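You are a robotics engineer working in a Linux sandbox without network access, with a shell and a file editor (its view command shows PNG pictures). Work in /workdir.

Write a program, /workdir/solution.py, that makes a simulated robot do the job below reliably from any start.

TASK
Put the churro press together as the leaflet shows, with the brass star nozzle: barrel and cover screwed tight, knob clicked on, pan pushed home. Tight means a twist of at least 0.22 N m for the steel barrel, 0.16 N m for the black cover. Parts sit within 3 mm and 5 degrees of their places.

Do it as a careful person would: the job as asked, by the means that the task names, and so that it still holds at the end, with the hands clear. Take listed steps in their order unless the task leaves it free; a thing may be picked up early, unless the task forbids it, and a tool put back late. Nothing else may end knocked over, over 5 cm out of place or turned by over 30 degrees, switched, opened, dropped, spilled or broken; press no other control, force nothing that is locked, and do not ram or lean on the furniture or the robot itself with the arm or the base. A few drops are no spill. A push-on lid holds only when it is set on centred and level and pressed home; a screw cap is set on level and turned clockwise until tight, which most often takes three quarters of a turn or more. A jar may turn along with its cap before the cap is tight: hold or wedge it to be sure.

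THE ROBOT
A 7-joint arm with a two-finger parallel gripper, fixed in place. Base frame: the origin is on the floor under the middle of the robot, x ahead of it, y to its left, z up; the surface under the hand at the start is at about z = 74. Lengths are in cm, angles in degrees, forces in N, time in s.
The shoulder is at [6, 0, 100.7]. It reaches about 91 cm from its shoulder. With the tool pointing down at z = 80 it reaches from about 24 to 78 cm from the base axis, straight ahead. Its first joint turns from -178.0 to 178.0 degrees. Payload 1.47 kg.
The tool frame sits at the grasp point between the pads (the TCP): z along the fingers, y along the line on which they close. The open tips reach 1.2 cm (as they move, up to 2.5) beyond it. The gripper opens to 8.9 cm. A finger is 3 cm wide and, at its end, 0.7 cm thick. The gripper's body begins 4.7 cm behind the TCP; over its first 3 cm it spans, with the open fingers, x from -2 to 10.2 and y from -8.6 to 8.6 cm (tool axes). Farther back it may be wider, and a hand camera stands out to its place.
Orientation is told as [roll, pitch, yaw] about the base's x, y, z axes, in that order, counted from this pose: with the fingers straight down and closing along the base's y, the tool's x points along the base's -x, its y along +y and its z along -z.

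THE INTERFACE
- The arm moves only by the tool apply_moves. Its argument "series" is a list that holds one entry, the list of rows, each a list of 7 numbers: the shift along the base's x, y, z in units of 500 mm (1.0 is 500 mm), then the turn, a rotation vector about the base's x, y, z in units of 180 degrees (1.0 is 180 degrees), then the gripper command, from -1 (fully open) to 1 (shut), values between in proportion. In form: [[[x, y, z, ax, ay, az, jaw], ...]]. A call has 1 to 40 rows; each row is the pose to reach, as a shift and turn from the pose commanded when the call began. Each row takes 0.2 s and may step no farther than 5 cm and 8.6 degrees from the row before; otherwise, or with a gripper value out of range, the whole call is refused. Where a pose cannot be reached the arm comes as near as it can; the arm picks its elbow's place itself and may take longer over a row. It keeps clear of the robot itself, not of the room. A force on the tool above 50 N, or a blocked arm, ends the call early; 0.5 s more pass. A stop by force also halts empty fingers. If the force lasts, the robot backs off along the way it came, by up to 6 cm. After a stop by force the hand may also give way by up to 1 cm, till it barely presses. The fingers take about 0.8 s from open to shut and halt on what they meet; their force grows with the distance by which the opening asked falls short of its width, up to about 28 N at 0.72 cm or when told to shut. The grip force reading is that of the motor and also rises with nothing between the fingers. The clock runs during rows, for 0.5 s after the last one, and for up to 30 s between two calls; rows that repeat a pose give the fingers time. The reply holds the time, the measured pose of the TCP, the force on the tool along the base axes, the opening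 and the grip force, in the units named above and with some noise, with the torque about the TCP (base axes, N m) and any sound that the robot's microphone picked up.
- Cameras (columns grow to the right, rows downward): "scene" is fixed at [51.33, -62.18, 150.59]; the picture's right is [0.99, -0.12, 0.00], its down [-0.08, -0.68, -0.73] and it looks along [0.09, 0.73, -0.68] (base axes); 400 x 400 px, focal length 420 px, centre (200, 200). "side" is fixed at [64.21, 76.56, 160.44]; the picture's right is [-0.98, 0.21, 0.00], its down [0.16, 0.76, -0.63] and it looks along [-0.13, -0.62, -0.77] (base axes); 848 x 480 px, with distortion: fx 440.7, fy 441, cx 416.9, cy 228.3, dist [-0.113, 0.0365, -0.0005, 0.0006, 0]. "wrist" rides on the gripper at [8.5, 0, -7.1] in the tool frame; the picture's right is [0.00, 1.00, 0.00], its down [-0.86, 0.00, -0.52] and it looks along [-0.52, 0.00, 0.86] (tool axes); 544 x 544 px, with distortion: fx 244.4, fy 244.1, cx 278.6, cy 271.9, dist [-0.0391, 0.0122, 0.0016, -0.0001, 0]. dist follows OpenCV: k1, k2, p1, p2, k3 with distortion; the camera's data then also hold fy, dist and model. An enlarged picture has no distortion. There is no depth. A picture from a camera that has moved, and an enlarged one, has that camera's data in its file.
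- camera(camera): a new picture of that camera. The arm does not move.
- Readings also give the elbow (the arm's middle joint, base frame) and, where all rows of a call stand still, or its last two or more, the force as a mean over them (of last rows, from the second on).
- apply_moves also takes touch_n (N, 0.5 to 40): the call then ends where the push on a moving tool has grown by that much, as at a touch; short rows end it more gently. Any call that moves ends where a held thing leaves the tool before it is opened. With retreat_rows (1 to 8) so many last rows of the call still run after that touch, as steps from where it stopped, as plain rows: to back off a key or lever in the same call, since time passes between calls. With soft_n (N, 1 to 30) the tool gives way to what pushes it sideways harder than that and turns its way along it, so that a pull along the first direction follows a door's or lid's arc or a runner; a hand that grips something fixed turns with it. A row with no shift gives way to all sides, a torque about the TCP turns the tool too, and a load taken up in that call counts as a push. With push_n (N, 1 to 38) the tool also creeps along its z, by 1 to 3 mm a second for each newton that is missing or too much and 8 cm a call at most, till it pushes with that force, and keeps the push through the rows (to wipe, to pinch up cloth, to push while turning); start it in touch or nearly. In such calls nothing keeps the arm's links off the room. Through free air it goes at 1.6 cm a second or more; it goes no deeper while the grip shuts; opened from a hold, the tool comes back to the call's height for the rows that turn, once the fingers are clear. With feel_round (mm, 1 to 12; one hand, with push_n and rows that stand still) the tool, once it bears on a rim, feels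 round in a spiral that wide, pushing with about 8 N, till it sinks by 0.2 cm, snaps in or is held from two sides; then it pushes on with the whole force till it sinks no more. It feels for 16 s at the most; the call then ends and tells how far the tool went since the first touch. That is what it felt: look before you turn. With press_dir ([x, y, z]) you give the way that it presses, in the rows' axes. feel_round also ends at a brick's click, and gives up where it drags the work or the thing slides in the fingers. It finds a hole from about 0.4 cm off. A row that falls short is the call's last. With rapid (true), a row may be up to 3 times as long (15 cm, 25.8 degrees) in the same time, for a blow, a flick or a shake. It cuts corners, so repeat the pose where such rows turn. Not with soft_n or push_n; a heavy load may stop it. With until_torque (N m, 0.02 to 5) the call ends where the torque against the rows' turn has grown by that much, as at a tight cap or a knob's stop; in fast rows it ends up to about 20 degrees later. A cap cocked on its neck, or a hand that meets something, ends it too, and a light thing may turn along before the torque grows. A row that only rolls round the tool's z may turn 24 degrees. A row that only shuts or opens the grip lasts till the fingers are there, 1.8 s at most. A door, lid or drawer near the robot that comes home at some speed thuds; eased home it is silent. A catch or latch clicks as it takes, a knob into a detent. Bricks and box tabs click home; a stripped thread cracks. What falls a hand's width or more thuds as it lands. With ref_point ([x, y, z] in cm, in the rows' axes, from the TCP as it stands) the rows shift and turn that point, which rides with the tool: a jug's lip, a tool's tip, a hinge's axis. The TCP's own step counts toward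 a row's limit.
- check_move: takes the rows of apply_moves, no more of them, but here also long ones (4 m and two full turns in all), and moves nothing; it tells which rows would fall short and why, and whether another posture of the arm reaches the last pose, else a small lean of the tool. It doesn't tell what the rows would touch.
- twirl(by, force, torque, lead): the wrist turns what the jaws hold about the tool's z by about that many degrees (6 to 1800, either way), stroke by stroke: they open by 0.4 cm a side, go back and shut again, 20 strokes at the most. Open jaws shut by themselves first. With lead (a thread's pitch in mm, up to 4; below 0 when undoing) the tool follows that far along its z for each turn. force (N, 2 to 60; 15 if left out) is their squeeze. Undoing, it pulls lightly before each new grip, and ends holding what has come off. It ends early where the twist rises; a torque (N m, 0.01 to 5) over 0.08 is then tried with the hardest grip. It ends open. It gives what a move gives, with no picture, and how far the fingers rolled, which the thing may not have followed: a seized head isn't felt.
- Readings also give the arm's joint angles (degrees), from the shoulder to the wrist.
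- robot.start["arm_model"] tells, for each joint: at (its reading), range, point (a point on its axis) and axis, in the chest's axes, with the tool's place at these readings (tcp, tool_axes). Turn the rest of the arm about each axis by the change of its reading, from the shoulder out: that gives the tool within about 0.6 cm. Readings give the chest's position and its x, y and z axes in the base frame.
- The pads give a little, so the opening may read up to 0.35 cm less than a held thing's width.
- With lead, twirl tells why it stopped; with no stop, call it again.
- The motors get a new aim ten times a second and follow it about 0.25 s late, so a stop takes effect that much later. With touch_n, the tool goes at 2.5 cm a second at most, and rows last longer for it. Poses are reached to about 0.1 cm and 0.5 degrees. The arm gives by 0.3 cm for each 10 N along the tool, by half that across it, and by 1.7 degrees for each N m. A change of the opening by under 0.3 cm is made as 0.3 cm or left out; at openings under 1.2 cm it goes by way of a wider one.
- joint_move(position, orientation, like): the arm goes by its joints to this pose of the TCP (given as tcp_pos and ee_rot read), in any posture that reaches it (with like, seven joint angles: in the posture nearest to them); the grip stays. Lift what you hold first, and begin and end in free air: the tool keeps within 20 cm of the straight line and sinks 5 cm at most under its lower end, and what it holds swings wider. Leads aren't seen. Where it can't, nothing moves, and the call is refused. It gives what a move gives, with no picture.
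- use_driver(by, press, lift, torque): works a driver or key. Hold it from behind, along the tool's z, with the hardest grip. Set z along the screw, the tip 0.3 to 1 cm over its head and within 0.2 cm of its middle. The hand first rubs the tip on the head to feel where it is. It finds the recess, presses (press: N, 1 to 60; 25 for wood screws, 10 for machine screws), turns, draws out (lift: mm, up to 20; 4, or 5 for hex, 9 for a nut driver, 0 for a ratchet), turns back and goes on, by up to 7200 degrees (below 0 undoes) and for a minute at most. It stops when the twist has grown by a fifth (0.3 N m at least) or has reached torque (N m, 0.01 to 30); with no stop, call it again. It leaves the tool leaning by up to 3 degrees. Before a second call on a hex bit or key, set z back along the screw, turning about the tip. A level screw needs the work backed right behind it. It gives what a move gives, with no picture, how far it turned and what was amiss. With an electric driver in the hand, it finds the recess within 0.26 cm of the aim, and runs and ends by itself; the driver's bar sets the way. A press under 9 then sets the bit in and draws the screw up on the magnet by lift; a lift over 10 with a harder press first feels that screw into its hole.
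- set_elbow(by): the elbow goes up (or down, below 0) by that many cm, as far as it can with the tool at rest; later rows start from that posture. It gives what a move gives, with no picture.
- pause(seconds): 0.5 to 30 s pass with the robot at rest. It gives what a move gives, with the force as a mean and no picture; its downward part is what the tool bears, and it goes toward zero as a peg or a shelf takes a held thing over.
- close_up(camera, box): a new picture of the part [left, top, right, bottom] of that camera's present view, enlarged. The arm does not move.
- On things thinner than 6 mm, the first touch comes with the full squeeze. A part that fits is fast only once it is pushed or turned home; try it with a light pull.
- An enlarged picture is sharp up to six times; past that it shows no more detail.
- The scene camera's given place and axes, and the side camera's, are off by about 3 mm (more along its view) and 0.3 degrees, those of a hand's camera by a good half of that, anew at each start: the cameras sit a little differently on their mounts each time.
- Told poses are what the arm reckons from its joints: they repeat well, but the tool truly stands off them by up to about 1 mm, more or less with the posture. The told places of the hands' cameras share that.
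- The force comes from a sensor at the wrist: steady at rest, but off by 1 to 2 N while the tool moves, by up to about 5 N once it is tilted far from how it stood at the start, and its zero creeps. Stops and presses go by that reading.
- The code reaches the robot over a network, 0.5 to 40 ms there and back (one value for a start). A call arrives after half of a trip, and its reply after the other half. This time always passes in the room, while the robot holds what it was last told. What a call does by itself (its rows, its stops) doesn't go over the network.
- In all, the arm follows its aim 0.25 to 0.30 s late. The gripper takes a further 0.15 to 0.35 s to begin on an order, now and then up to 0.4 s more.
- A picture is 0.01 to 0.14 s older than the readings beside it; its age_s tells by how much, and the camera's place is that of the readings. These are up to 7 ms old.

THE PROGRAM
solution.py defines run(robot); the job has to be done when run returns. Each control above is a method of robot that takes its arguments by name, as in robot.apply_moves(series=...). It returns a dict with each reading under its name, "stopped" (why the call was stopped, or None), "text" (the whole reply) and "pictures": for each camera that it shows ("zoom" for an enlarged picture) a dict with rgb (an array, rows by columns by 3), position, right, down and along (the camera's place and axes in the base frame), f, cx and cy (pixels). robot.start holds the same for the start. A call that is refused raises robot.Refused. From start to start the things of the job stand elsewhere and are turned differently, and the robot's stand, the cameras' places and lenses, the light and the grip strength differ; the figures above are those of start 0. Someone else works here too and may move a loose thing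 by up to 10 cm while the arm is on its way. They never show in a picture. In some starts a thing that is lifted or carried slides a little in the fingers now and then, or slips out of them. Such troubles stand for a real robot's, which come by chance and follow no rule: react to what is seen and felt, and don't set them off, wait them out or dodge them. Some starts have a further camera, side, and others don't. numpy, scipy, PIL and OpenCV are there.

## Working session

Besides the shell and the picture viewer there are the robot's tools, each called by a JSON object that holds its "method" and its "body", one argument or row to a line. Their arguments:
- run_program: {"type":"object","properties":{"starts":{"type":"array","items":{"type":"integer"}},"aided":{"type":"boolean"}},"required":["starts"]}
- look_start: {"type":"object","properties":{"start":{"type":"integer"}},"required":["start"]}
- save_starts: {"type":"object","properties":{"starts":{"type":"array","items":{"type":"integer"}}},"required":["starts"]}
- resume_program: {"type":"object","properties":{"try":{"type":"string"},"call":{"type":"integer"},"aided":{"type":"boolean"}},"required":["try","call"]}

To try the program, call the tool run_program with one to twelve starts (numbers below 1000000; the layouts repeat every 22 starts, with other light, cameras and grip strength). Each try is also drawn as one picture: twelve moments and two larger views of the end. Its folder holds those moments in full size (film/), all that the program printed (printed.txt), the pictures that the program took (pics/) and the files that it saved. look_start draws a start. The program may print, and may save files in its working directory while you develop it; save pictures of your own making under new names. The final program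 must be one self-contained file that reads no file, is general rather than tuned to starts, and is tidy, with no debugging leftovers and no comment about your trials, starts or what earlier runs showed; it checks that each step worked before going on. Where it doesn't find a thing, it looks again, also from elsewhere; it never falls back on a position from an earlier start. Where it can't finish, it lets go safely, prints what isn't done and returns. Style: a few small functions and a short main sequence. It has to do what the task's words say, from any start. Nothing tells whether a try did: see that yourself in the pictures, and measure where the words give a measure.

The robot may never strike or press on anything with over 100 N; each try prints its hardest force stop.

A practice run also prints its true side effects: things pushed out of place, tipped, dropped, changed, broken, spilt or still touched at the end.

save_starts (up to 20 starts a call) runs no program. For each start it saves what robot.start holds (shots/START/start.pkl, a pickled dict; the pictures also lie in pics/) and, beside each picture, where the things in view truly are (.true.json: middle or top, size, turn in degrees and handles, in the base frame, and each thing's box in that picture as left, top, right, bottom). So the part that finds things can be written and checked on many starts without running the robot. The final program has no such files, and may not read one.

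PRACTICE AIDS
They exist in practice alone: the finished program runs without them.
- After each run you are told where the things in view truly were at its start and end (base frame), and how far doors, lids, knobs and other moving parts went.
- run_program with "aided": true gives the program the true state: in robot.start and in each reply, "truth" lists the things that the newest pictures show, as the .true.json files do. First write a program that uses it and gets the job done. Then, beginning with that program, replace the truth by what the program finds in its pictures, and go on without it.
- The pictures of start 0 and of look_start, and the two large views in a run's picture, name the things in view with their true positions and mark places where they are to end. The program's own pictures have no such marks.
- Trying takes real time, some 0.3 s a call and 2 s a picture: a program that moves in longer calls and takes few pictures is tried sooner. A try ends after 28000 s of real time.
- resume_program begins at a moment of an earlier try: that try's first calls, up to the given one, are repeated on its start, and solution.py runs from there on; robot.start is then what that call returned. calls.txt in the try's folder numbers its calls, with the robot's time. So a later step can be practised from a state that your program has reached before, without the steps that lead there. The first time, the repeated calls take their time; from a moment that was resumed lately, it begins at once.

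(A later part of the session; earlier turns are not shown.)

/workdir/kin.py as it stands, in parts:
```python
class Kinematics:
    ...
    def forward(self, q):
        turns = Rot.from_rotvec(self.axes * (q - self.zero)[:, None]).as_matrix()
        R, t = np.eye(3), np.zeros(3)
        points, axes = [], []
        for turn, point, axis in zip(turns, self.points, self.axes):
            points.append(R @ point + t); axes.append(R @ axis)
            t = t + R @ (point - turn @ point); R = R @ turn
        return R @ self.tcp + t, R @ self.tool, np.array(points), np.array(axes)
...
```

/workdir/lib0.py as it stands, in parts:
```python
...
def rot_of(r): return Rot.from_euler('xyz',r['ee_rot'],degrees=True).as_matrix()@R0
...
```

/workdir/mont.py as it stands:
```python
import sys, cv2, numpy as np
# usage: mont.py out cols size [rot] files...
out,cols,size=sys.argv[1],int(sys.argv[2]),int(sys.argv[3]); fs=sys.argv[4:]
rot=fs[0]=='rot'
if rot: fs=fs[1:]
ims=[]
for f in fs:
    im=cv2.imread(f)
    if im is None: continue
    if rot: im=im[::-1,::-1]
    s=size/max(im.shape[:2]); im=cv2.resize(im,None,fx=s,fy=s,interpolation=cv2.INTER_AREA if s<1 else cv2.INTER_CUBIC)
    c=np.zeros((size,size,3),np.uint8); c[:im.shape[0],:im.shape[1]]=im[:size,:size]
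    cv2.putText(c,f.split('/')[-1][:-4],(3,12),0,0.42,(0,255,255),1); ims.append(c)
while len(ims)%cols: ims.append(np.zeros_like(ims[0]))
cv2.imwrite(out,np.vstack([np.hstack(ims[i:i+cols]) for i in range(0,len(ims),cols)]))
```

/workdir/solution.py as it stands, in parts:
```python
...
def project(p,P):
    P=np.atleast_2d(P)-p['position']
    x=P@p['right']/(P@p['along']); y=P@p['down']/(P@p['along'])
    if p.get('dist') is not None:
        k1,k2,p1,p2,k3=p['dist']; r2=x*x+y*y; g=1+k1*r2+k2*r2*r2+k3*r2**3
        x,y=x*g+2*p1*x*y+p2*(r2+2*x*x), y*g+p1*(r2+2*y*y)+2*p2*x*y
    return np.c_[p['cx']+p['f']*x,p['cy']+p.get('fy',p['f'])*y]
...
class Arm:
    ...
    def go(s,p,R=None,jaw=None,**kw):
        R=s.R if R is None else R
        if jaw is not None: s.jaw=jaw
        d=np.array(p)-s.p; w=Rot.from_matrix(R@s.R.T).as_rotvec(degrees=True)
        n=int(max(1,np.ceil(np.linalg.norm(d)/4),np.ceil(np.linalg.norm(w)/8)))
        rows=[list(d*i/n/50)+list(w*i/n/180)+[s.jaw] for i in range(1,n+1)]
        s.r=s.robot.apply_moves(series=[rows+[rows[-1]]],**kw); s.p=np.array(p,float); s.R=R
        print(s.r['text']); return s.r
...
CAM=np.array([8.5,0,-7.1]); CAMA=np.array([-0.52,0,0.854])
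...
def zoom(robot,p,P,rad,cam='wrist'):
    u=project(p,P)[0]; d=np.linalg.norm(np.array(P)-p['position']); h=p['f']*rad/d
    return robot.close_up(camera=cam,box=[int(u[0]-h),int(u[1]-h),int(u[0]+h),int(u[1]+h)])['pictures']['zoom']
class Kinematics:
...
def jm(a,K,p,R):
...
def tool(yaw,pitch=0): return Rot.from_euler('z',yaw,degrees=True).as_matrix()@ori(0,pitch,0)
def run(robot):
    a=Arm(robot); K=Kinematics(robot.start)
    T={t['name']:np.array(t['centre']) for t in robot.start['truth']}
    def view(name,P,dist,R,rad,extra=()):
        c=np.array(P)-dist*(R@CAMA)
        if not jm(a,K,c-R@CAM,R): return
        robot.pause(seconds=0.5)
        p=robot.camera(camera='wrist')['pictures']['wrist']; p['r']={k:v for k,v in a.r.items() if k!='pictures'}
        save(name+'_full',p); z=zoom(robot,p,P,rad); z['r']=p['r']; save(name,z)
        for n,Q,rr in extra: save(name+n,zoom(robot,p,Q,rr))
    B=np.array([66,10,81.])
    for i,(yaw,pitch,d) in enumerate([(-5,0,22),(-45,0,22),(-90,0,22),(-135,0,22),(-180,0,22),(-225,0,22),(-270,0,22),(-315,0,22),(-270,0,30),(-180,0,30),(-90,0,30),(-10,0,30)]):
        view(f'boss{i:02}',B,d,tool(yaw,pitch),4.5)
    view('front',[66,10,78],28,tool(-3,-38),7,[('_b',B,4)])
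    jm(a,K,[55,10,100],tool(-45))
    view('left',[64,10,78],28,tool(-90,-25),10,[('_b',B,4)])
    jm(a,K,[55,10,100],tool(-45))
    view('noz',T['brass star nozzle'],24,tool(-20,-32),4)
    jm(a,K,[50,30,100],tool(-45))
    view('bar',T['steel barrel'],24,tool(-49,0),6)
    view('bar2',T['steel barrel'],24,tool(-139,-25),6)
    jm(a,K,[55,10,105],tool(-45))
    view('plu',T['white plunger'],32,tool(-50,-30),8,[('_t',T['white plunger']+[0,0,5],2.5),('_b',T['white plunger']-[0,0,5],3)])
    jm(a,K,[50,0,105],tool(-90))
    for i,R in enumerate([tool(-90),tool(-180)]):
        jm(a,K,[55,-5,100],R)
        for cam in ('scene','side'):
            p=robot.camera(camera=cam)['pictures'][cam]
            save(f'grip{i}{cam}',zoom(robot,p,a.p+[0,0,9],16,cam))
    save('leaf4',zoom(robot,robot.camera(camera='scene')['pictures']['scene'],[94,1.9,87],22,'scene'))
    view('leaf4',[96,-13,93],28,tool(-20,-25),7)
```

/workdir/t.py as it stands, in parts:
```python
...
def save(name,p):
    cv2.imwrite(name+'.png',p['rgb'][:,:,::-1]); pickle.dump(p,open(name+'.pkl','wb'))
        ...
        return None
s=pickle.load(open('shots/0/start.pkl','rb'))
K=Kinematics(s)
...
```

View /workdir/v/a.png

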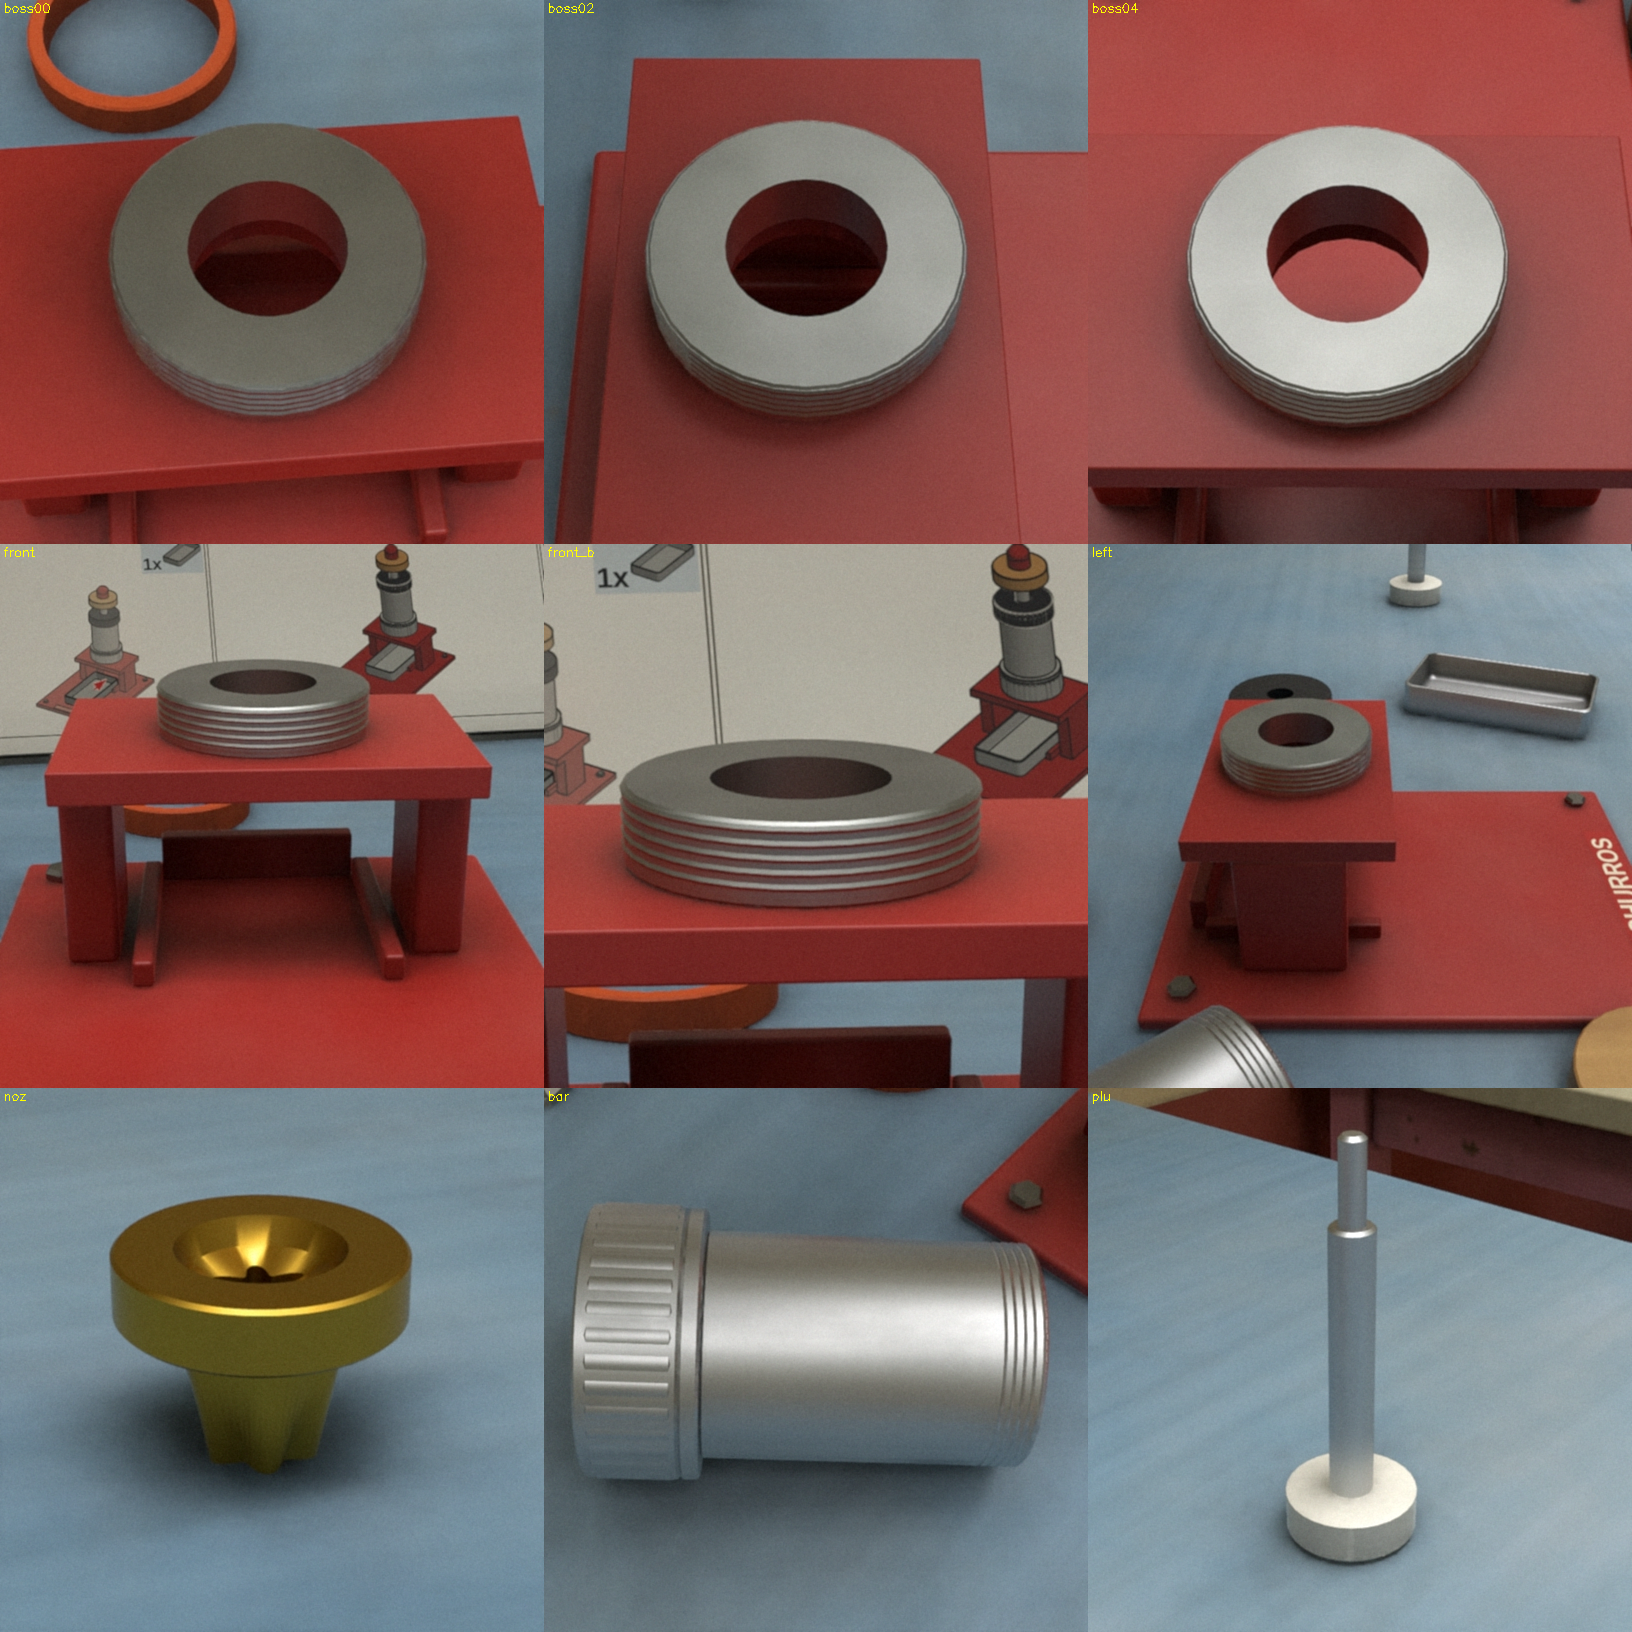

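View /workdir/v/b.png

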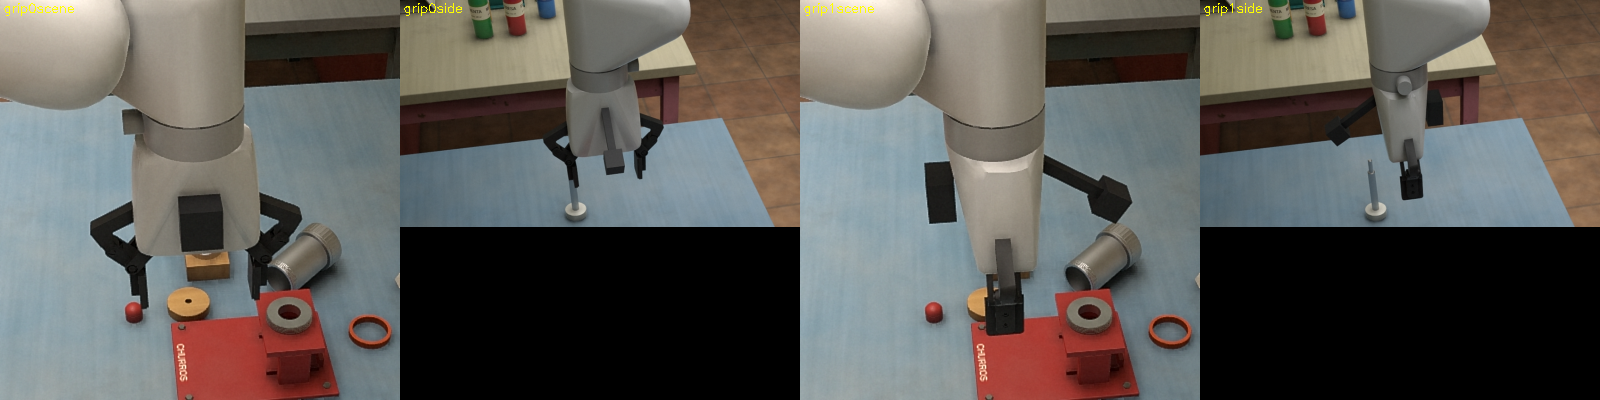

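```bash
cd /workdir; cat > meas.py <<'EOF'
import numpy as np, cv2, pickle
from scipy.spatial.transform import Rotation as Rot
from scipy.optimize import least_squares
from scipy.ndimage import map_coordinates, gaussian_filter1d
def load(f): return pickle.load(open(f+'.pkl','rb'))
def cam(p,d):
    R=np.array([p['right'],p['down'],p['along']]); R=Rot.from_matrix(R).as_matrix()
    return p['position']+d[:3]@R, Rot.from_rotvec(np.radians(d[3:6])).as_matrix()@R
def proj(p,P,d=np.zeros(6)):
    c,R=cam(p,d); X=(np.atleast_2d(P)-c)@R.T
    x,y=X[:,0]/X[:,2],X[:,1]/X[:,2]
    if p.get('dist') is not None:
        k1,k2,p1,p2,k3=p['dist']; r2=x*x+y*y; g=1+k1*r2+k2*r2*r2+k3*r2**3
        x,y=x*g+2*p1*x*y+p2*(r2+2*x*x), y*g+p1*(r2+2*y*y)+2*p2*x*y
    return np.c_[p['cx']+p['f']*x,p['cy']+p.get('fy',p['f'])*y]
def ray(p,uv,d=np.zeros(6)):
    c,R=cam(p,d); return c,np.array([(uv[0]-p['cx'])/p['f'],(uv[1]-p['cy'])/p['f'],1])@R
def hit(p,uv,axis,val,d=np.zeros(6)):
    c,r=ray(p,uv,d); return c+r*(val-c[axis])/r[axis]
def circle(c,r,n=72):
    t=np.arange(n)*2*np.pi/n
    return np.array(c)+r*np.c_[np.cos(t),np.sin(t),0*t], np.c_[-np.sin(t),np.cos(t),0*t]
def edges(p,P,T,d,reach,chroma=False):
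    uv=proj(p,P,d); t=proj(p,P+.01*T,d)-uv; t/=np.linalg.norm(t,axis=1)[:,None]; n=np.c_[t[:,1],-t[:,0]]
    s=np.arange(-reach-2,reach+2.1,.5); im=p['rgb'].astype(float)
    if chroma: im=im/(im.sum(2,keepdims=True)+10)*300
    xy=uv[:,None]+s[None,:,None]*n[:,None]-.5
    prof=np.stack([map_coordinates(cv2.GaussianBlur(im[...,c],(0,0),1),[xy[...,1],xy[...,0]],order=1,mode='nearest') for c in range(3)],-1)
    g=np.linalg.norm(gaussian_filter1d(prof,1.5,axis=1,order=1),axis=2); g[:,:4]=0; g[:,-4:]=0
    k=g.argmax(1); i=np.arange(len(k)); a,b,c=g[i,k-1],g[i,k],g[i,k+1]
    return uv+(s[k]+.5*.5*(a-c)/(a-2*b+c-1e-9))[:,None]*n,n,b
if __name__=='__main__':
    V=[load(f'runs/005_start0/boss{i:02}') for i in range(12)]+[load('runs/005_start0/front_b'),load('runs/005_start0/left_b')]
    x=np.r_[np.zeros(6),66,10,81.3,1.35]
    for reach in (25,12,6,3):
        E=[edges(p,*circle(x[6:9],x[9]),x[:6],reach) for p in V]
        def res(x): return np.concatenate([((proj(p,circle(x[6:9],x[9])[0],x[:6])-e[0])*e[1]).sum(1) for p,e in zip(V,E)])
        s=least_squares(res,x,loss='soft_l1'); x=s.x; print(x.round(3),np.std(s.fun))
    for p,e in zip(V,E):
        s=least_squares(lambda y:((proj(p,circle(y,x[9])[0],x[:6])-e[0])*e[1]).sum(1),x[6:9],loss='soft_l1',f_scale=.3)
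        e2=edges(p,*circle(s.x,2.66),x[:6],6,True)
        s2=least_squares(lambda y:((proj(p,circle(s.x,y[0])[0],x[:6])-e2[0])*e2[1]).sum(1),[2.66],loss='cauchy',f_scale=.3)
        print((s.x-x[6:9]).round(3),np.std(s.fun).round(2),s2.x.round(3))
    np.save('cal0.npy',x[:6])
EOF
python3 meas.py
```

```text
[-7.0000e-03 -1.6900e-01  3.1400e-01 -1.2300e-01  2.0800e-01  8.6800e-01
  6.6073e+01  9.9550e+00  8.1189e+01  1.2990e+00] 4.198526065383247
[ 8.0000e-03 -5.4000e-02 -4.1400e-01 -8.1000e-02  2.3000e-01 -1.1400e-01
  6.6075e+01  9.9540e+00  8.1466e+01  1.3380e+00] 1.1877540923266374
[ 9.0000e-03 -5.5000e-02 -4.0200e-01 -8.2000e-02  2.3100e-01 -1.0000e-01
  6.6075e+01  9.9540e+00  8.1461e+01  1.3370e+00] 1.1508445358945312
[ 8.0000e-03 -5.6000e-02 -4.0000e-01 -8.2000e-02  2.3100e-01 -9.6000e-02
  6.6075e+01  9.9540e+00  8.1461e+01  1.3370e+00] 1.0956465607438963
[-0.046 -0.007  0.064] 0.15 [2.651]
[-0.03   0.025  0.034] 0.14 [2.665]
[-0.018 -0.022 -0.006] 0.14 [2.661]
[-0.019  0.012 -0.054] 0.15 [2.658]
[-0.029 -0.019  0.   ] 0.11 [2.654]
[-0.009 -0.026  0.01 ] 0.15 [2.636]
[ 0.003 -0.022  0.039] 0.12 [2.628]
[-0.035 -0.02   0.065] 0.12 [2.66]
[ 0.041  0.064 -0.066] 0.12 [2.655]
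[-0.055 -0.01  -0.144] 0.11 [2.653]
[ 0.011 -0.075 -0.136] 0.13 [2.631]
[ 0.044 -0.012 -0.037] 0.13 [2.645]
[-0.001  0.058 -0.007] 0.38 [2.59]
[-0.003 -0.011  0.002] 0.21 [2.652]
```

```bash
cd /workdir; cat > meas2.py <<'EOF'
from meas import *
np.set_printoptions(suppress=True,precision=3,linewidth=150)
D='runs/005_start0/'
V=[load(D+f'boss{i:02}') for i in range(12)]+[load(D+'front_b'),load(D+'left_b')]
x=np.r_[np.load('cal0.npy'),66.07,9.95,81.46,1.337,0]
E=[edges(p,*circle(x[6:9],x[9]),x[:6],5) for p in V]
def res(x,full=False):
    out=[]
    for i,(p,e) in enumerate(zip(V,E)):
        out.append((((proj(p,circle(x[6:9]+x[11+3*i:14+3*i],x[9])[0],x[:6])-e[0])*e[1]).sum(1)+x[10])/.5)
    return np.concatenate(out+[x[11:]/.03,x[:6]/[.2,.2,.2,.2,.2,.2],[x[10]/.3]])
s=least_squares(res,np.r_[x,np.zeros(42)],loss='soft_l1'); print(s.x[:11]); print(s.x[11:].reshape(-1,3).std(0))
d=s.x[:6]; np.save('cal0b.npy',d); B=s.x[6:9]
# points read off the turned 544 px pictures
def pt(name,u,v,axis,val): 
    return hit(load(D+name),(544-u,544-v),axis,val,d)-[B[0],B[1],74]
def tri(obs):
    A=np.zeros((3,3));b=np.zeros(3)
    for name,u,v in obs:
        c,r=ray(load(D+name),(544-u,544-v),d); r/=np.linalg.norm(r); M=np.eye(3)-np.outer(r,r); A+=M; b+=M@c
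    return np.linalg.solve(A,b)-[B[0],B[1],74]
print('platform front left top',tri([('front',47,767-544),('left',1395-1088,842-544)]))
print('platform front left bottom',tri([('front',47,806-544),('left',1395-1088,861-544)]))
print('platform front right top',tri([('front',491,766-544),('left',1385-1088,701-544),('boss02',980-544,59)]))
print('platform back right top',tri([('front',434,694-544),('left',1227-1088,701-544),('boss02',634-544,59)]))
print('leg front left foot',tri([('front',68,962-544),('left',1347-1088,969-544)]))
print('leg back left foot',pt('left',1241-1088,969-544,2,74.6))
print('leg inner',pt('front',118,961-544,2,74.6),pt('front',415,953-544,2,74.6),pt('front',461,951-544,2,74.6))
print('rail front foot',[pt('front',u,v-544,2,74.6) for u,v in ((134,985),(153,985),(385,979),(404,978))])
print('rail front top',pt('front',153,964-544,0,B[0]-3.0))
print('stop foot',pt('front',163,879-544,2,74.6),pt('front',350,877-544,2,74.6),pt('front',163,835-544,0,B[0]+3.0))
print('plate',pt('left',1139-1088,1020-544,2,74.6),pt('left',1592-1088,792-544,2,74.6),pt('boss02',596-544,152,2,74.6))
p=load('runs/004_start0/stand'); 
p=load(D+'boss09_full'); cv2.imwrite('v/a.png',np.hstack([load(D+'boss09_full')['rgb'],load(D+'boss11_full')['rgb']])[:,:,::-1])
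EOF
python3 meas2.py
```

```text
[-0.021 -0.129  0.088 -0.026  0.167  0.109 66.062  9.951 81.349  1.315  0.001]
[0.019 0.026 0.03 ]
platform front left top [-3.265  5.047  6.228]
platform front left bottom [-3.32   5.048  5.411]
platform front right top [-3.271 -4.922  6.138]
platform back right top [ 3.256 -4.903  6.143]
leg front left foot [-1.844  5.037  0.739]
leg back left foot [1.843 4.814 0.6  ]
leg inner [-1.727  3.858  0.6  ] [-1.697 -3.719  0.6  ] [-1.651 -4.922  0.6  ]
rail front foot [array([-2.975,  3.377,  0.6  ]), array([-2.999,  2.917,  0.6  ]), array([-3.004, -2.742,  0.6  ]), array([-2.979, -3.215,  0.6  ])]
rail front top [-3.     2.896  1.173]
stop foot [3.344 2.916 0.6  ] [ 3.197 -2.648  0.6  ] [3.    2.85  2.139]
plate [4.805 7.064 0.6  ] [-13.223  -6.737   0.6  ] [ 4.948 -6.833  0.6  ]
```

```bash
cd /workdir; cat > meas3.py <<'EOF'
from meas import *
np.set_printoptions(suppress=True,precision=3,linewidth=150)
d=np.load('cal0b.npy'); D4='runs/004_start0/'; D5='runs/005_start0/'
def arcs(p,c,r,side,Rb=np.eye(3)):
    P,T=circle([0,0,0],r,120); P=P@Rb.T; T=T@Rb.T
    v=cam(p,d)[0]-c; a=Rb[:,2]; v=v-a*(v@a); v/=np.linalg.norm(v); k=P@v/r
    m={'all':k>-2,'near':k>.25,'far':k<-.25}[side]
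    return P[m]/r,T[m]
def fitpart(views,c0,circles,fixz,Rb=np.eye(3)):
    V=[load(v) for v in views]; n=len(circles)
    x=np.r_[c0,np.array([c[:2] for c in circles]).ravel(),np.zeros(3*len(V))]; x0=x.copy()
    a=Rb[:,2]
    U=[[arcs(p,np.array(c0),c[0],c[2],Rb) for c in circles] for p in V]
    pts=lambda x,i,j: x[:3]+x[3+2*n+3*i:6+2*n+3*i]+a*x[4+2*j]+U[i][j][0]*x[3+2*j]
    for reach in (9,6,4,3,2):
        E=[[edges(p,pts(x,i,j),U[i][j][1],d,reach) for j in range(n)] for i,p in enumerate(V)]
        def res(x):
            return np.concatenate([((proj(p,pts(x,i,j),d)-E[i][j][0])*E[i][j][1]).sum(1) for i,p in enumerate(V) for j in range(n)]+[[(x[2]-c0[2])*300,(x[4+2*fixz]-x0[4+2*fixz])*300],x[3+2*n:]*30])
        x=least_squares(res,x,loss='cauchy',f_scale=1).x
    print(views[0].split('/')[-1],x[:3],[tuple(v) for v in x[3:3+2*n].reshape(-1,2).round(3).tolist()])
    ims=[]
    for i,p in enumerate(V):
        im=p['rgb'][:,:,::-1].copy()
        for j in range(n):
            for u in proj(p,pts(x,i,j),d)[::2]: cv2.circle(im,tuple(np.int32((u-.5)*16)),12,(0,255,0),-1,cv2.LINE_AA,4)
        ims.append(cv2.resize(im[::-1,::-1],(440,440),interpolation=cv2.INTER_AREA))
    return ims
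ims=[]
ims+=fitpart([D4+'brass_star_nozzle',D5+'noz'],[55.3,50.2,74],[(2.1,3.2,'all'),(1.25,3.2,'all'),(2.15,2.2,'near')],0)
ims+=fitpart([D4+'orange_gasket'],[76.7,12.5,74],[(2.6,1,'all'),(2.22,1,'all'),(2.6,0,'near'),(2.22,0,'far')],0)
ims+=fitpart([D4+'black_cover'],[68.2,-5.4,74],[(2.85,1.7,'far'),(2.85,1.7,'near'),(.78,1.7,'near'),(2.88,0,'near')],0)
ims+=fitpart([D4+'wooden_palm_disc'],[55,19.8,74],[(2.7,1.4,'all'),(.45,1.4,'all'),(2.7,0,'near')],0)
ims+=fitpart([D4+'white_plunger',D5+'plu',D5+'plu_b'],[59.1,-27.2,74],[(2.1,0,'near'),(2.1,1.2,'all')],0)
cv2.imwrite('v/a.png',np.vstack([np.hstack(ims[:4]),np.hstack(ims[4:8])]))
def side(name,pts,c):
    p=load(name); C=cam(p,d)[0]; n=np.array(c)-C; n[2]=0; n/=np.linalg.norm(n)
    for u,v in pts:
        o,r=ray(p,(544-u,544-v),d); P=o+r*((np.array(c)-o)@n)/(r@n)-c
        print('  ',(u,v),round(np.cross(n,P)[2],3),round(P[2],3))
print('plunger'); side(D5+'plu',[(1338-1088,1137-1088),(1367-1088,1137-1088),(1327-1088,1231-1088),(1377-1088,1231-1088),(1330-1088,1490-1088),(1374-1088,1490-1088)],[59.1,-27.2,74])
print('nozzle'); side(D5+'noz',[(188,1374-1088),(336,1374-1088),(209,1456-1088),(319,1456-1088)],[55.3,50.2,74])
print('knob'); side(D4+'red_knob',[((1405-1260)*544/420,(612-420)*544/420),((1519-1260)*544/420,(612-420)*544/420)],[48.1,19,74])
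p=load(D5+'bar')
for u,v in [(590,1203),(590,1478),(702,1209),(702,1479),(708,1232),(706,1459),(1025,1243),(1020,1467)]: print(hit(p,(544-(u-544),544-(v-1088)),2,76.8,d))
p=load(D4+'steel_drip_pan')
for u,v in [(186,476),(331,515),(236,775),(68,716)]: print(hit(p,(544-u*544/420,544-(v-420)*544/420),2,75.8,d))
EOF
python3 meas3.py; d=runs/005_start0; python3 mont.py v/b.png 3 544 rot $d/plu_t.png runs/004_start0/red_knob.png runs/004_start0/steel_barrel.png
```

```text
brass_star_nozzle [55.243 50.221 74.   ] [(2.129, 3.2), (1.24, 3.265), (2.126, 2.324)]
orange_gasket [76.7   12.453 74.   ] [(2.571, 1.0), (2.176, 1.066), (2.563, 0.115), (2.175, 0.094)]
black_cover [68.206 -5.456 74.   ] [(2.875, 1.7), (2.878, 1.679), (0.753, 1.732), (2.88, 0.118)]
wooden_palm_disc [54.935 19.781 74.   ] [(2.684, 1.4), (0.449, 1.47), (2.679, 0.119)]
white_plunger [ 59.314 -27.359  74.   ] [(2.086, 0.0), (2.106, 1.29)]
plunger
   (250, 49) 0.446 13.039
   (279, 49) -0.329 13.042
   (239, 143) 0.765 10.349
   (289, 143) -0.632 10.354
   (242, 402) 0.751 1.499
   (286, 402) -0.653 1.504
nozzle
   (188, 286) 1.09 1.156
   (336, 286) -1.086 1.161
   (209, 368) 0.8 -0.235
   (319, 368) -0.86 -0.232
knob
   (187.8095238095238, 248.68571428571428) 1.088 1.404
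   (335.46666666666664, 248.68571428571428) -1.088 1.363
[76.865 24.557 76.8  ]
[71.465 29.519 76.8  ]
[74.704 22.898 76.8  ]
[69.709 28.006 76.8  ]
[74.108 23.304 76.8  ]
[69.967 27.623 76.8  ]
[68.255 18.58  76.8  ]
[64.925 23.433 76.8  ]
[61.147 -6.444 75.8  ]
[ 59.334 -11.573  75.8  ]
[49.721 -8.075 75.8  ]
[51.574 -3.072 75.8  ]
```

View /workdir/v/a.png

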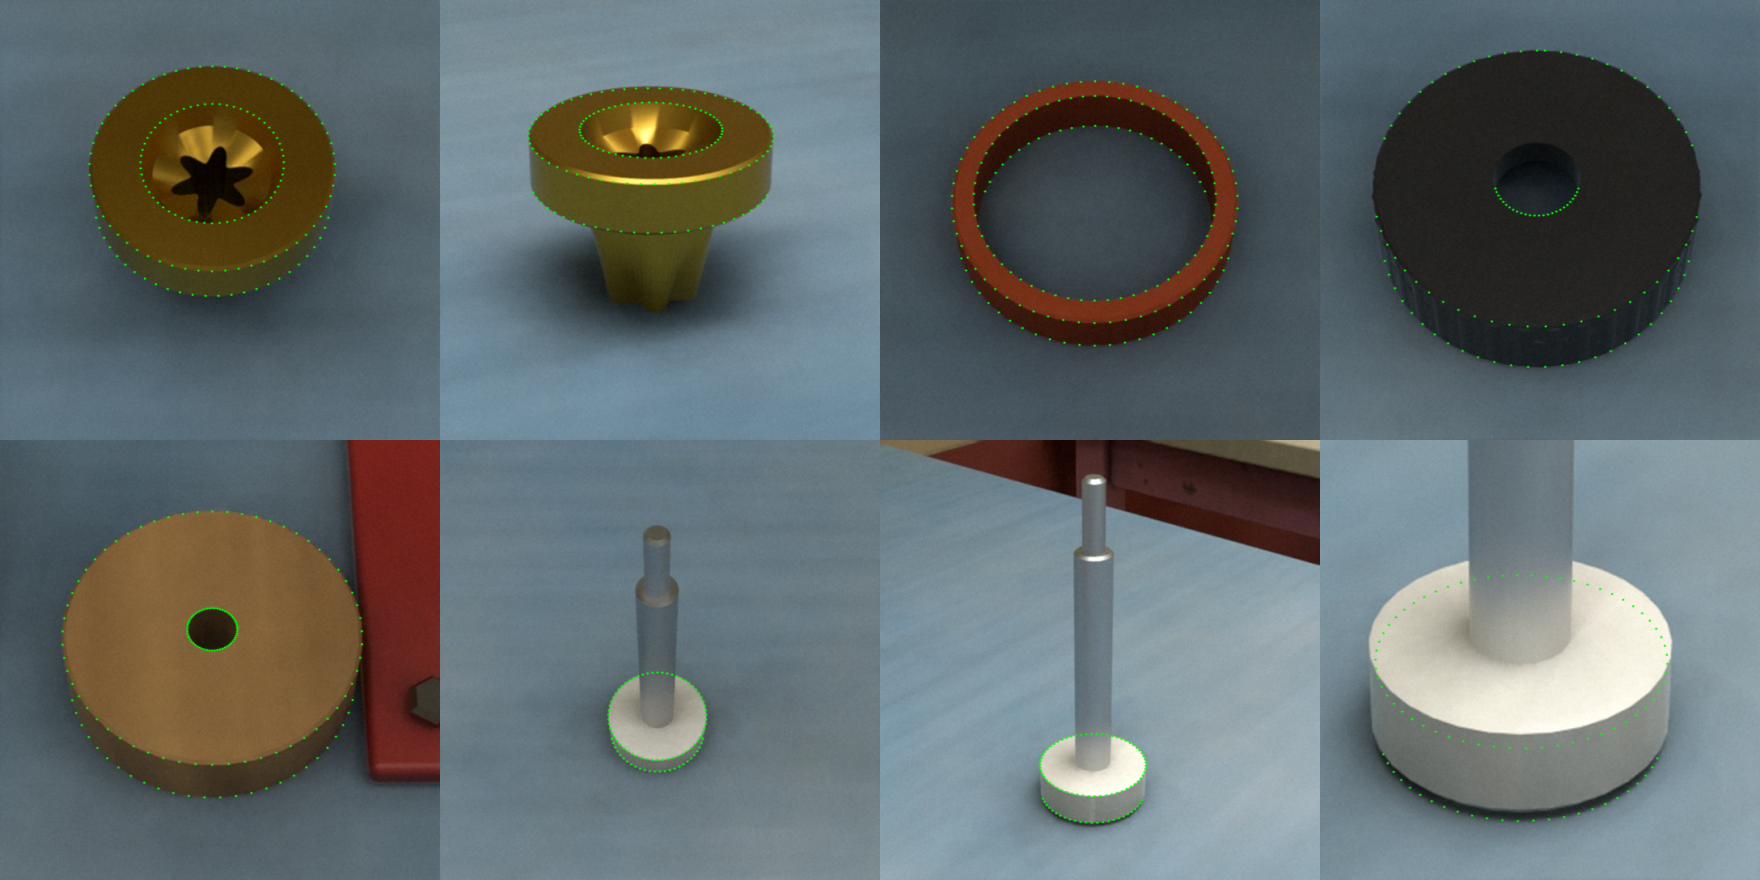

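View /workdir/v/b.png

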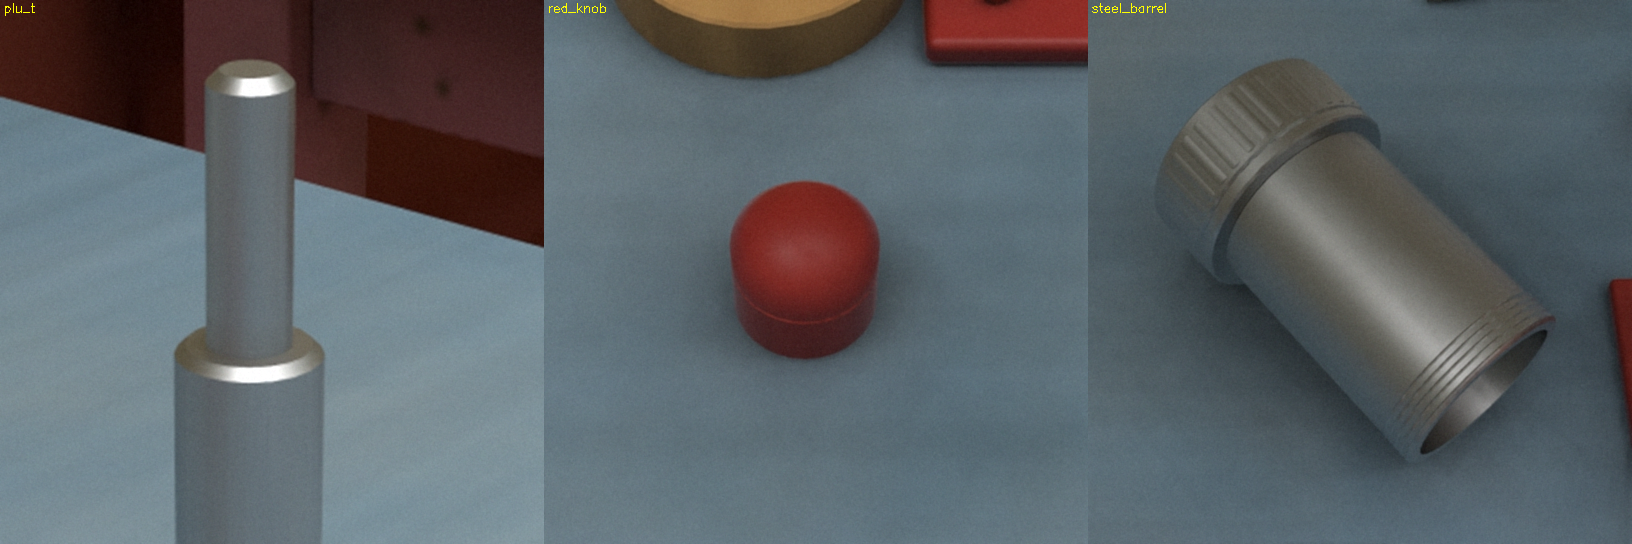

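```bash
cd /workdir; python3 - <<'EOF'
s=open('solution.py').read()
s=s[:s.index('def run(robot)')]
s+='''
def run(robot):
    a=Arm(robot); K=Kinematics(robot.start)
    sc=robot.start['pictures']['scene']
    def shot(name,c,rad,cam='scene'):
        p=robot.start['pictures'][cam]
        u=project(p,c)[0]; d=np.linalg.norm(np.array(c)-p['position']); h=p['f']*rad/d
        H,W=p['rgb'].shape[:2]
        r=robot.close_up(camera=cam,box=[int(max(0,u[0]-h)),int(max(0,u[1]-h)),int(min(W,u[0]+h)),int(min(H,u[1]+h))])
        z=r['pictures']['zoom']; z['r']={k:v for k,v in a.r.items() if k!='pictures'}; save(name,z)
    P=np.array([55.,-15,98])
    v=P+[0,7,8]-sc['position']; v/=np.linalg.norm(v)
    z=np.array([0,0,-1.]); z-=v*(z@v); z/=np.linalg.norm(z)
    for name,x in (('yz',-v),('xz',np.cross(v,z))):
        R=np.c_[x,np.cross(z,x),z]
        jm(a,K,P,R)
        for jaw in (-1,-.2,1) if name=='yz' else (-1,):
            a.go(P,R,jaw); a.r=robot.pause(seconds=1)
            shot(f'g_{name}_{jaw}',P-6*z,12)
    for i,(P,R) in enumerate([([60,-5,85],tool(-180)),([70,-15,90],Rot.from_euler('y',-30,degrees=True).as_matrix()@tool(-180))]):
        jm(a,K,np.array(P)+[0,0,10],R); jm(a,K,P,R)
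        shot(f'arm{i}scene',np.array(P)+[-14,0,20],26); shot(f'arm{i}side',np.array(P)+[-14,0,20],26,'side')
    jm(a,K,[55,-5,100],tool(-45))
    P=np.array([96,-13,93]); R=tool(-20,-25); jm(a,K,P-30*(R@CAMA)-R@CAM,R)
    p=robot.camera(camera='wrist')['pictures']['wrist']; save('leaf4',zoom(robot,p,P,7)); save('leafall',p)
'''
open('solution.py','w').write(s)
EOF
```

```text
(no output)
```

{"method": "run_program", "body": {
  "starts": [0]
}}

```text
start 0: the program ran to its end; ended at 31 s after 24 calls; force stops 0; side effects: none; picture: runs/006_start0/film.png
truly, at the start (base frame, cm): brass star nozzle middle [55.3, 50.2, 75.6], turned 137.0 degrees; orange gasket middle [76.7, 12.5, 74.5], turned 154.0 degrees; white plunger middle [59.1, -27.2, 80.5], turned -50.0 degrees; wooden palm disc middle [55.0, 19.8, 74.7], turned 4.0 degrees; steel drip pan middle [55.4, -7.2, 74.9], turned -111.0 degrees; steel barrel middle [70.1, 24.2, 76.8], turned -139.0 degrees; black cover middle [68.2, -5.4, 74.8], turned -55.0 degrees; red knob middle [48.1, 19.0, 75.1], turned -101.0 degrees; plain steel nozzle middle [58.0, 28.2, 76.0], turned -90.0 degrees; nozzle block middle [58.0, 32.0, 75.3], turned -90.0 degrees
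truly, at the end (base frame, cm): brass star nozzle middle [55.3, 50.2, 75.6], turned 137.0 degrees; orange gasket middle [76.7, 12.5, 74.5], turned 154.0 degrees; white plunger middle [59.1, -27.2, 80.5], turned -50.0 degrees; wooden palm disc middle [55.0, 19.8, 74.7], turned 4.0 degrees; steel drip pan middle [55.4, -7.2, 74.9], turned -111.0 degrees; steel barrel middle [70.1, 24.2, 76.8], turned -139.0 degrees; black cover middle [68.2, -5.4, 74.8], turned -55.0 degrees; red knob middle [48.1, 19.0, 75.1], turned -101.0 degrees; plain steel nozzle middle [58.0, 28.2, 76.0], turned -90.0 degrees; leaflet middle [94.1, 1.9, 87.3], turned -83.0 degrees; nozzle block middle [58.0, 32.0, 75.3], turned -90.0 degrees
1.34, 0.55]
ft_torque: [0.19, 0.02, -0.03]
finger_gap: 8.88
gripper_force: 0.0
joint angles: [6.2, 8.0, -8.1, 111.7, -41.5, 68.3, 110.4]
elbow: [15.3, 0.3, 129.01]
joints allow a turn about the tool's z of: [60.0, -280.0]
chest position: [-0.01, -0.0, 100.7]
chest axes: [[1.0, 0.0, 0.0], [0.0, 1.0, 0.0], [0.0, 0.0, 1.0]]
time: 10.0
tcp_pos: [55.02, -15.02, 97.97]
ee_rot: [0.3, 39.2, 86.5]
ft_force: [0.7, -1.3, 0.8]
mean force: [0.4, -1.35, 0.54]
ft_torque: [0.23, 0.08, -0.08]
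finger_gap: 5.29
gripper_force: 0.1
joint angles: [6.2, 8.0, -8.1, 111.7, -41.5, 68.3, 110.4]
elbow: [15.3, 0.3, 129.01]
joints allow a turn about the tool's z of: [60.0, -280.0]
chest position: [-0.01, -0.0, 100.7]
chest axes: [[1.0, 0.0, 0.0], [0.0, 1.0, 0.0], [0.0, 0.0, 1.0]]
time: 13.6
tcp_pos: [55.02, -15.02, 97.97]
ee_rot: [0.3, 39.2, 86.5]
ft_force: [0.3, -1.4, 0.6]
mean force: [0.36, -1.35, 0.51]
ft_torque: [0.22, 0.03, -0.04]
finger_gap: 0.0
gripper_force: 22.2
joint angles: [6.2, 8.0, -8.1, 111.7, -41.5, 68.3, 110.4]
elbow: [15.3, 0.3, 129.01]
joints allow a turn about the tool's z of: [60.0, -280.0]
chest position: [-0.01, -0.0, 100.7]
chest axes: [[1.0, 0.0, 0.0], [0.0, 1.0, 0.0], [0.0, 0.0, 1.0]]
no ik [ 55. -15.  98.]
time: 18.7
tcp_pos: [54.99, -15.0, 98.06]
ee_rot: [-39.5, 0.0, -3.8]
ft_force: [0.9, -1.4, 1.2]
ft_torque: [0.28, 0.1, -0.09]
finger_gap: 8.88
gripper_force: 0.0
joint angles: [70.3, 35.0, -84.4, 114.4, -5.2, 56.0, 175.3]
elbow: [16.7, 14.39, 124.39]
joints allow a turn about the tool's z of: [40.0, -360.0]
chest position: [-0.01, -0.0, 100.7]
chest axes: [[1.0, 0.0001, 0.0], [-0.0001, 1.0, 0.0], [0.0, 0.0, 1.0]]
[60 -5 95] [   0.    0. -180.] [ -5.  15.  -0. 101.  -0.  64.  -5.] -> [59.97, -5.0, 95.05] [0.0, 0.1, -180.0] [-4.0, 14.4, -1.5, 101.6, 0.4, 63.8, -5.6] 24.6
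[60 -5 85] [   0.    0. -180.] [ -5.  21.  -0. 109.  -0.  49.  -5.] -> [59.94, -4.99, 84.94] [0.0, 0.0, 179.9] [-4.0, 21.4, -1.4, 109.3, 0.7, 49.3, -5.7] 25.6
[ 70 -15 100] [  0.  30. 180.] [-18.  17.   4. 102.  12.  33. -23.] -> [70.0, -15.05, 99.98] [-0.2, 29.9, 179.9] [-14.9, 16.6, 0.2, 101.6, 13.4, 33.5, -24.0] 27.0
[ 70 -15  90] [  0.  30. 180.] [-20.  24.   7. 108.  13.  19. -26.] -> [70.04, -14.98, 89.97] [-0.1, 29.9, 180.0] [-19.1, 24.2, 5.8, 108.2, 14.8, 19.3, -27.2] 28.2
[ 55  -5 100] [  0.   0. -45.] [  -6.    3.   -0.  108.   -0.   69. -141.] -> [54.96, -5.03, 99.97] [0.1, 0.2, -45.0] [-12.1, 3.3, 6.3, 107.7, -0.1, 69.2, -140.7] 31.4
no ik [ 82.59840878  -8.1222197  106.78423056]
```

```bash
cd /workdir; ls runs
```

```text
003_start0
004_start0
005_start0
006_start0
```

```bash
cd /workdir; cat > meas4.py <<'EOF'
from meas import *
from lib0 import rot_of
exec(open('kin.py').read())
D='runs/006_start0/'
ims=[]
for name,ax in (('g_yz_-1',1),('g_yz_-0.2',1),('g_yz_1',1),('g_xz_-1',0)):
    p=load(D+name); R=rot_of(p['r']); P=np.array(p['r']['tcp_pos'])
    s=20; A,Z=np.meshgrid(np.arange(-11,11,1/s),np.arange(-19,4,1/s))
    W=P+A[...,None]*R[:,ax]+Z[...,None]*R[:,2]
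    uv=(proj(p,W.reshape(-1,3))-.5).astype(np.float32).reshape(A.shape+(2,))
    im=cv2.remap(p['rgb'][:,:,::-1],uv[...,0],uv[...,1],cv2.INTER_CUBIC)
    im=(255*(im/255.)**.6).astype(np.uint8)
    for a in range(-10,11,2):
        for z in range(-18,4,2): cv2.circle(im,((a+11)*s,(z+19)*s),1,(0,255,0),-1)
        cv2.putText(im,str(a),((a+11)*s-5,455),0,.35,(0,0,255))
    for z in range(-18,4,2): cv2.putText(im,str(z),(0,(z+19)*s+3),0,.35,(0,0,255))
    ims.append(im)
K=Kinematics(pickle.load(open('shots/0/start.pkl','rb')))
row=[]
for name in ('arm0scene','arm0side','arm1scene','arm1side'):
    p=load(D+name); q=np.radians(p['r']['joint angles']); tcp,R,pts,axes=K.forward(q)
    im=p['rgb'][:,:,::-1].copy(); sc=440/max(im.shape); im=cv2.resize(im,None,fx=sc,fy=sc)
    w=pts[5]; f=axes[4]; side=axes[5]; up=np.cross(side,f)
    balls=[(w,4.6),(w+5*side,4.6),(w-5*side,1),(w-10*f,4.6),(w-10*f+4*side,4.6),(w-20*f,4.6),(pts[3],5.5),(pts[6],4.2),(pts[6]-9.7*R[:,2],4.2)]
    for c,r in balls:
        u=proj(p,c)[0]*sc; cv2.circle(im,tuple(np.int32(u)),int(r*p['f']*sc/((c-p['position'])@p['along'])),(0,0,255),1)
    c=np.zeros((440,440,3),np.uint8); c[:im.shape[0],:im.shape[1]]=im; row.append(c)
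cv2.imwrite('v/a.png',np.vstack([np.hstack(ims),np.hstack(row)]))
EOF
python3 meas4.py
```

```text
(no output)
```

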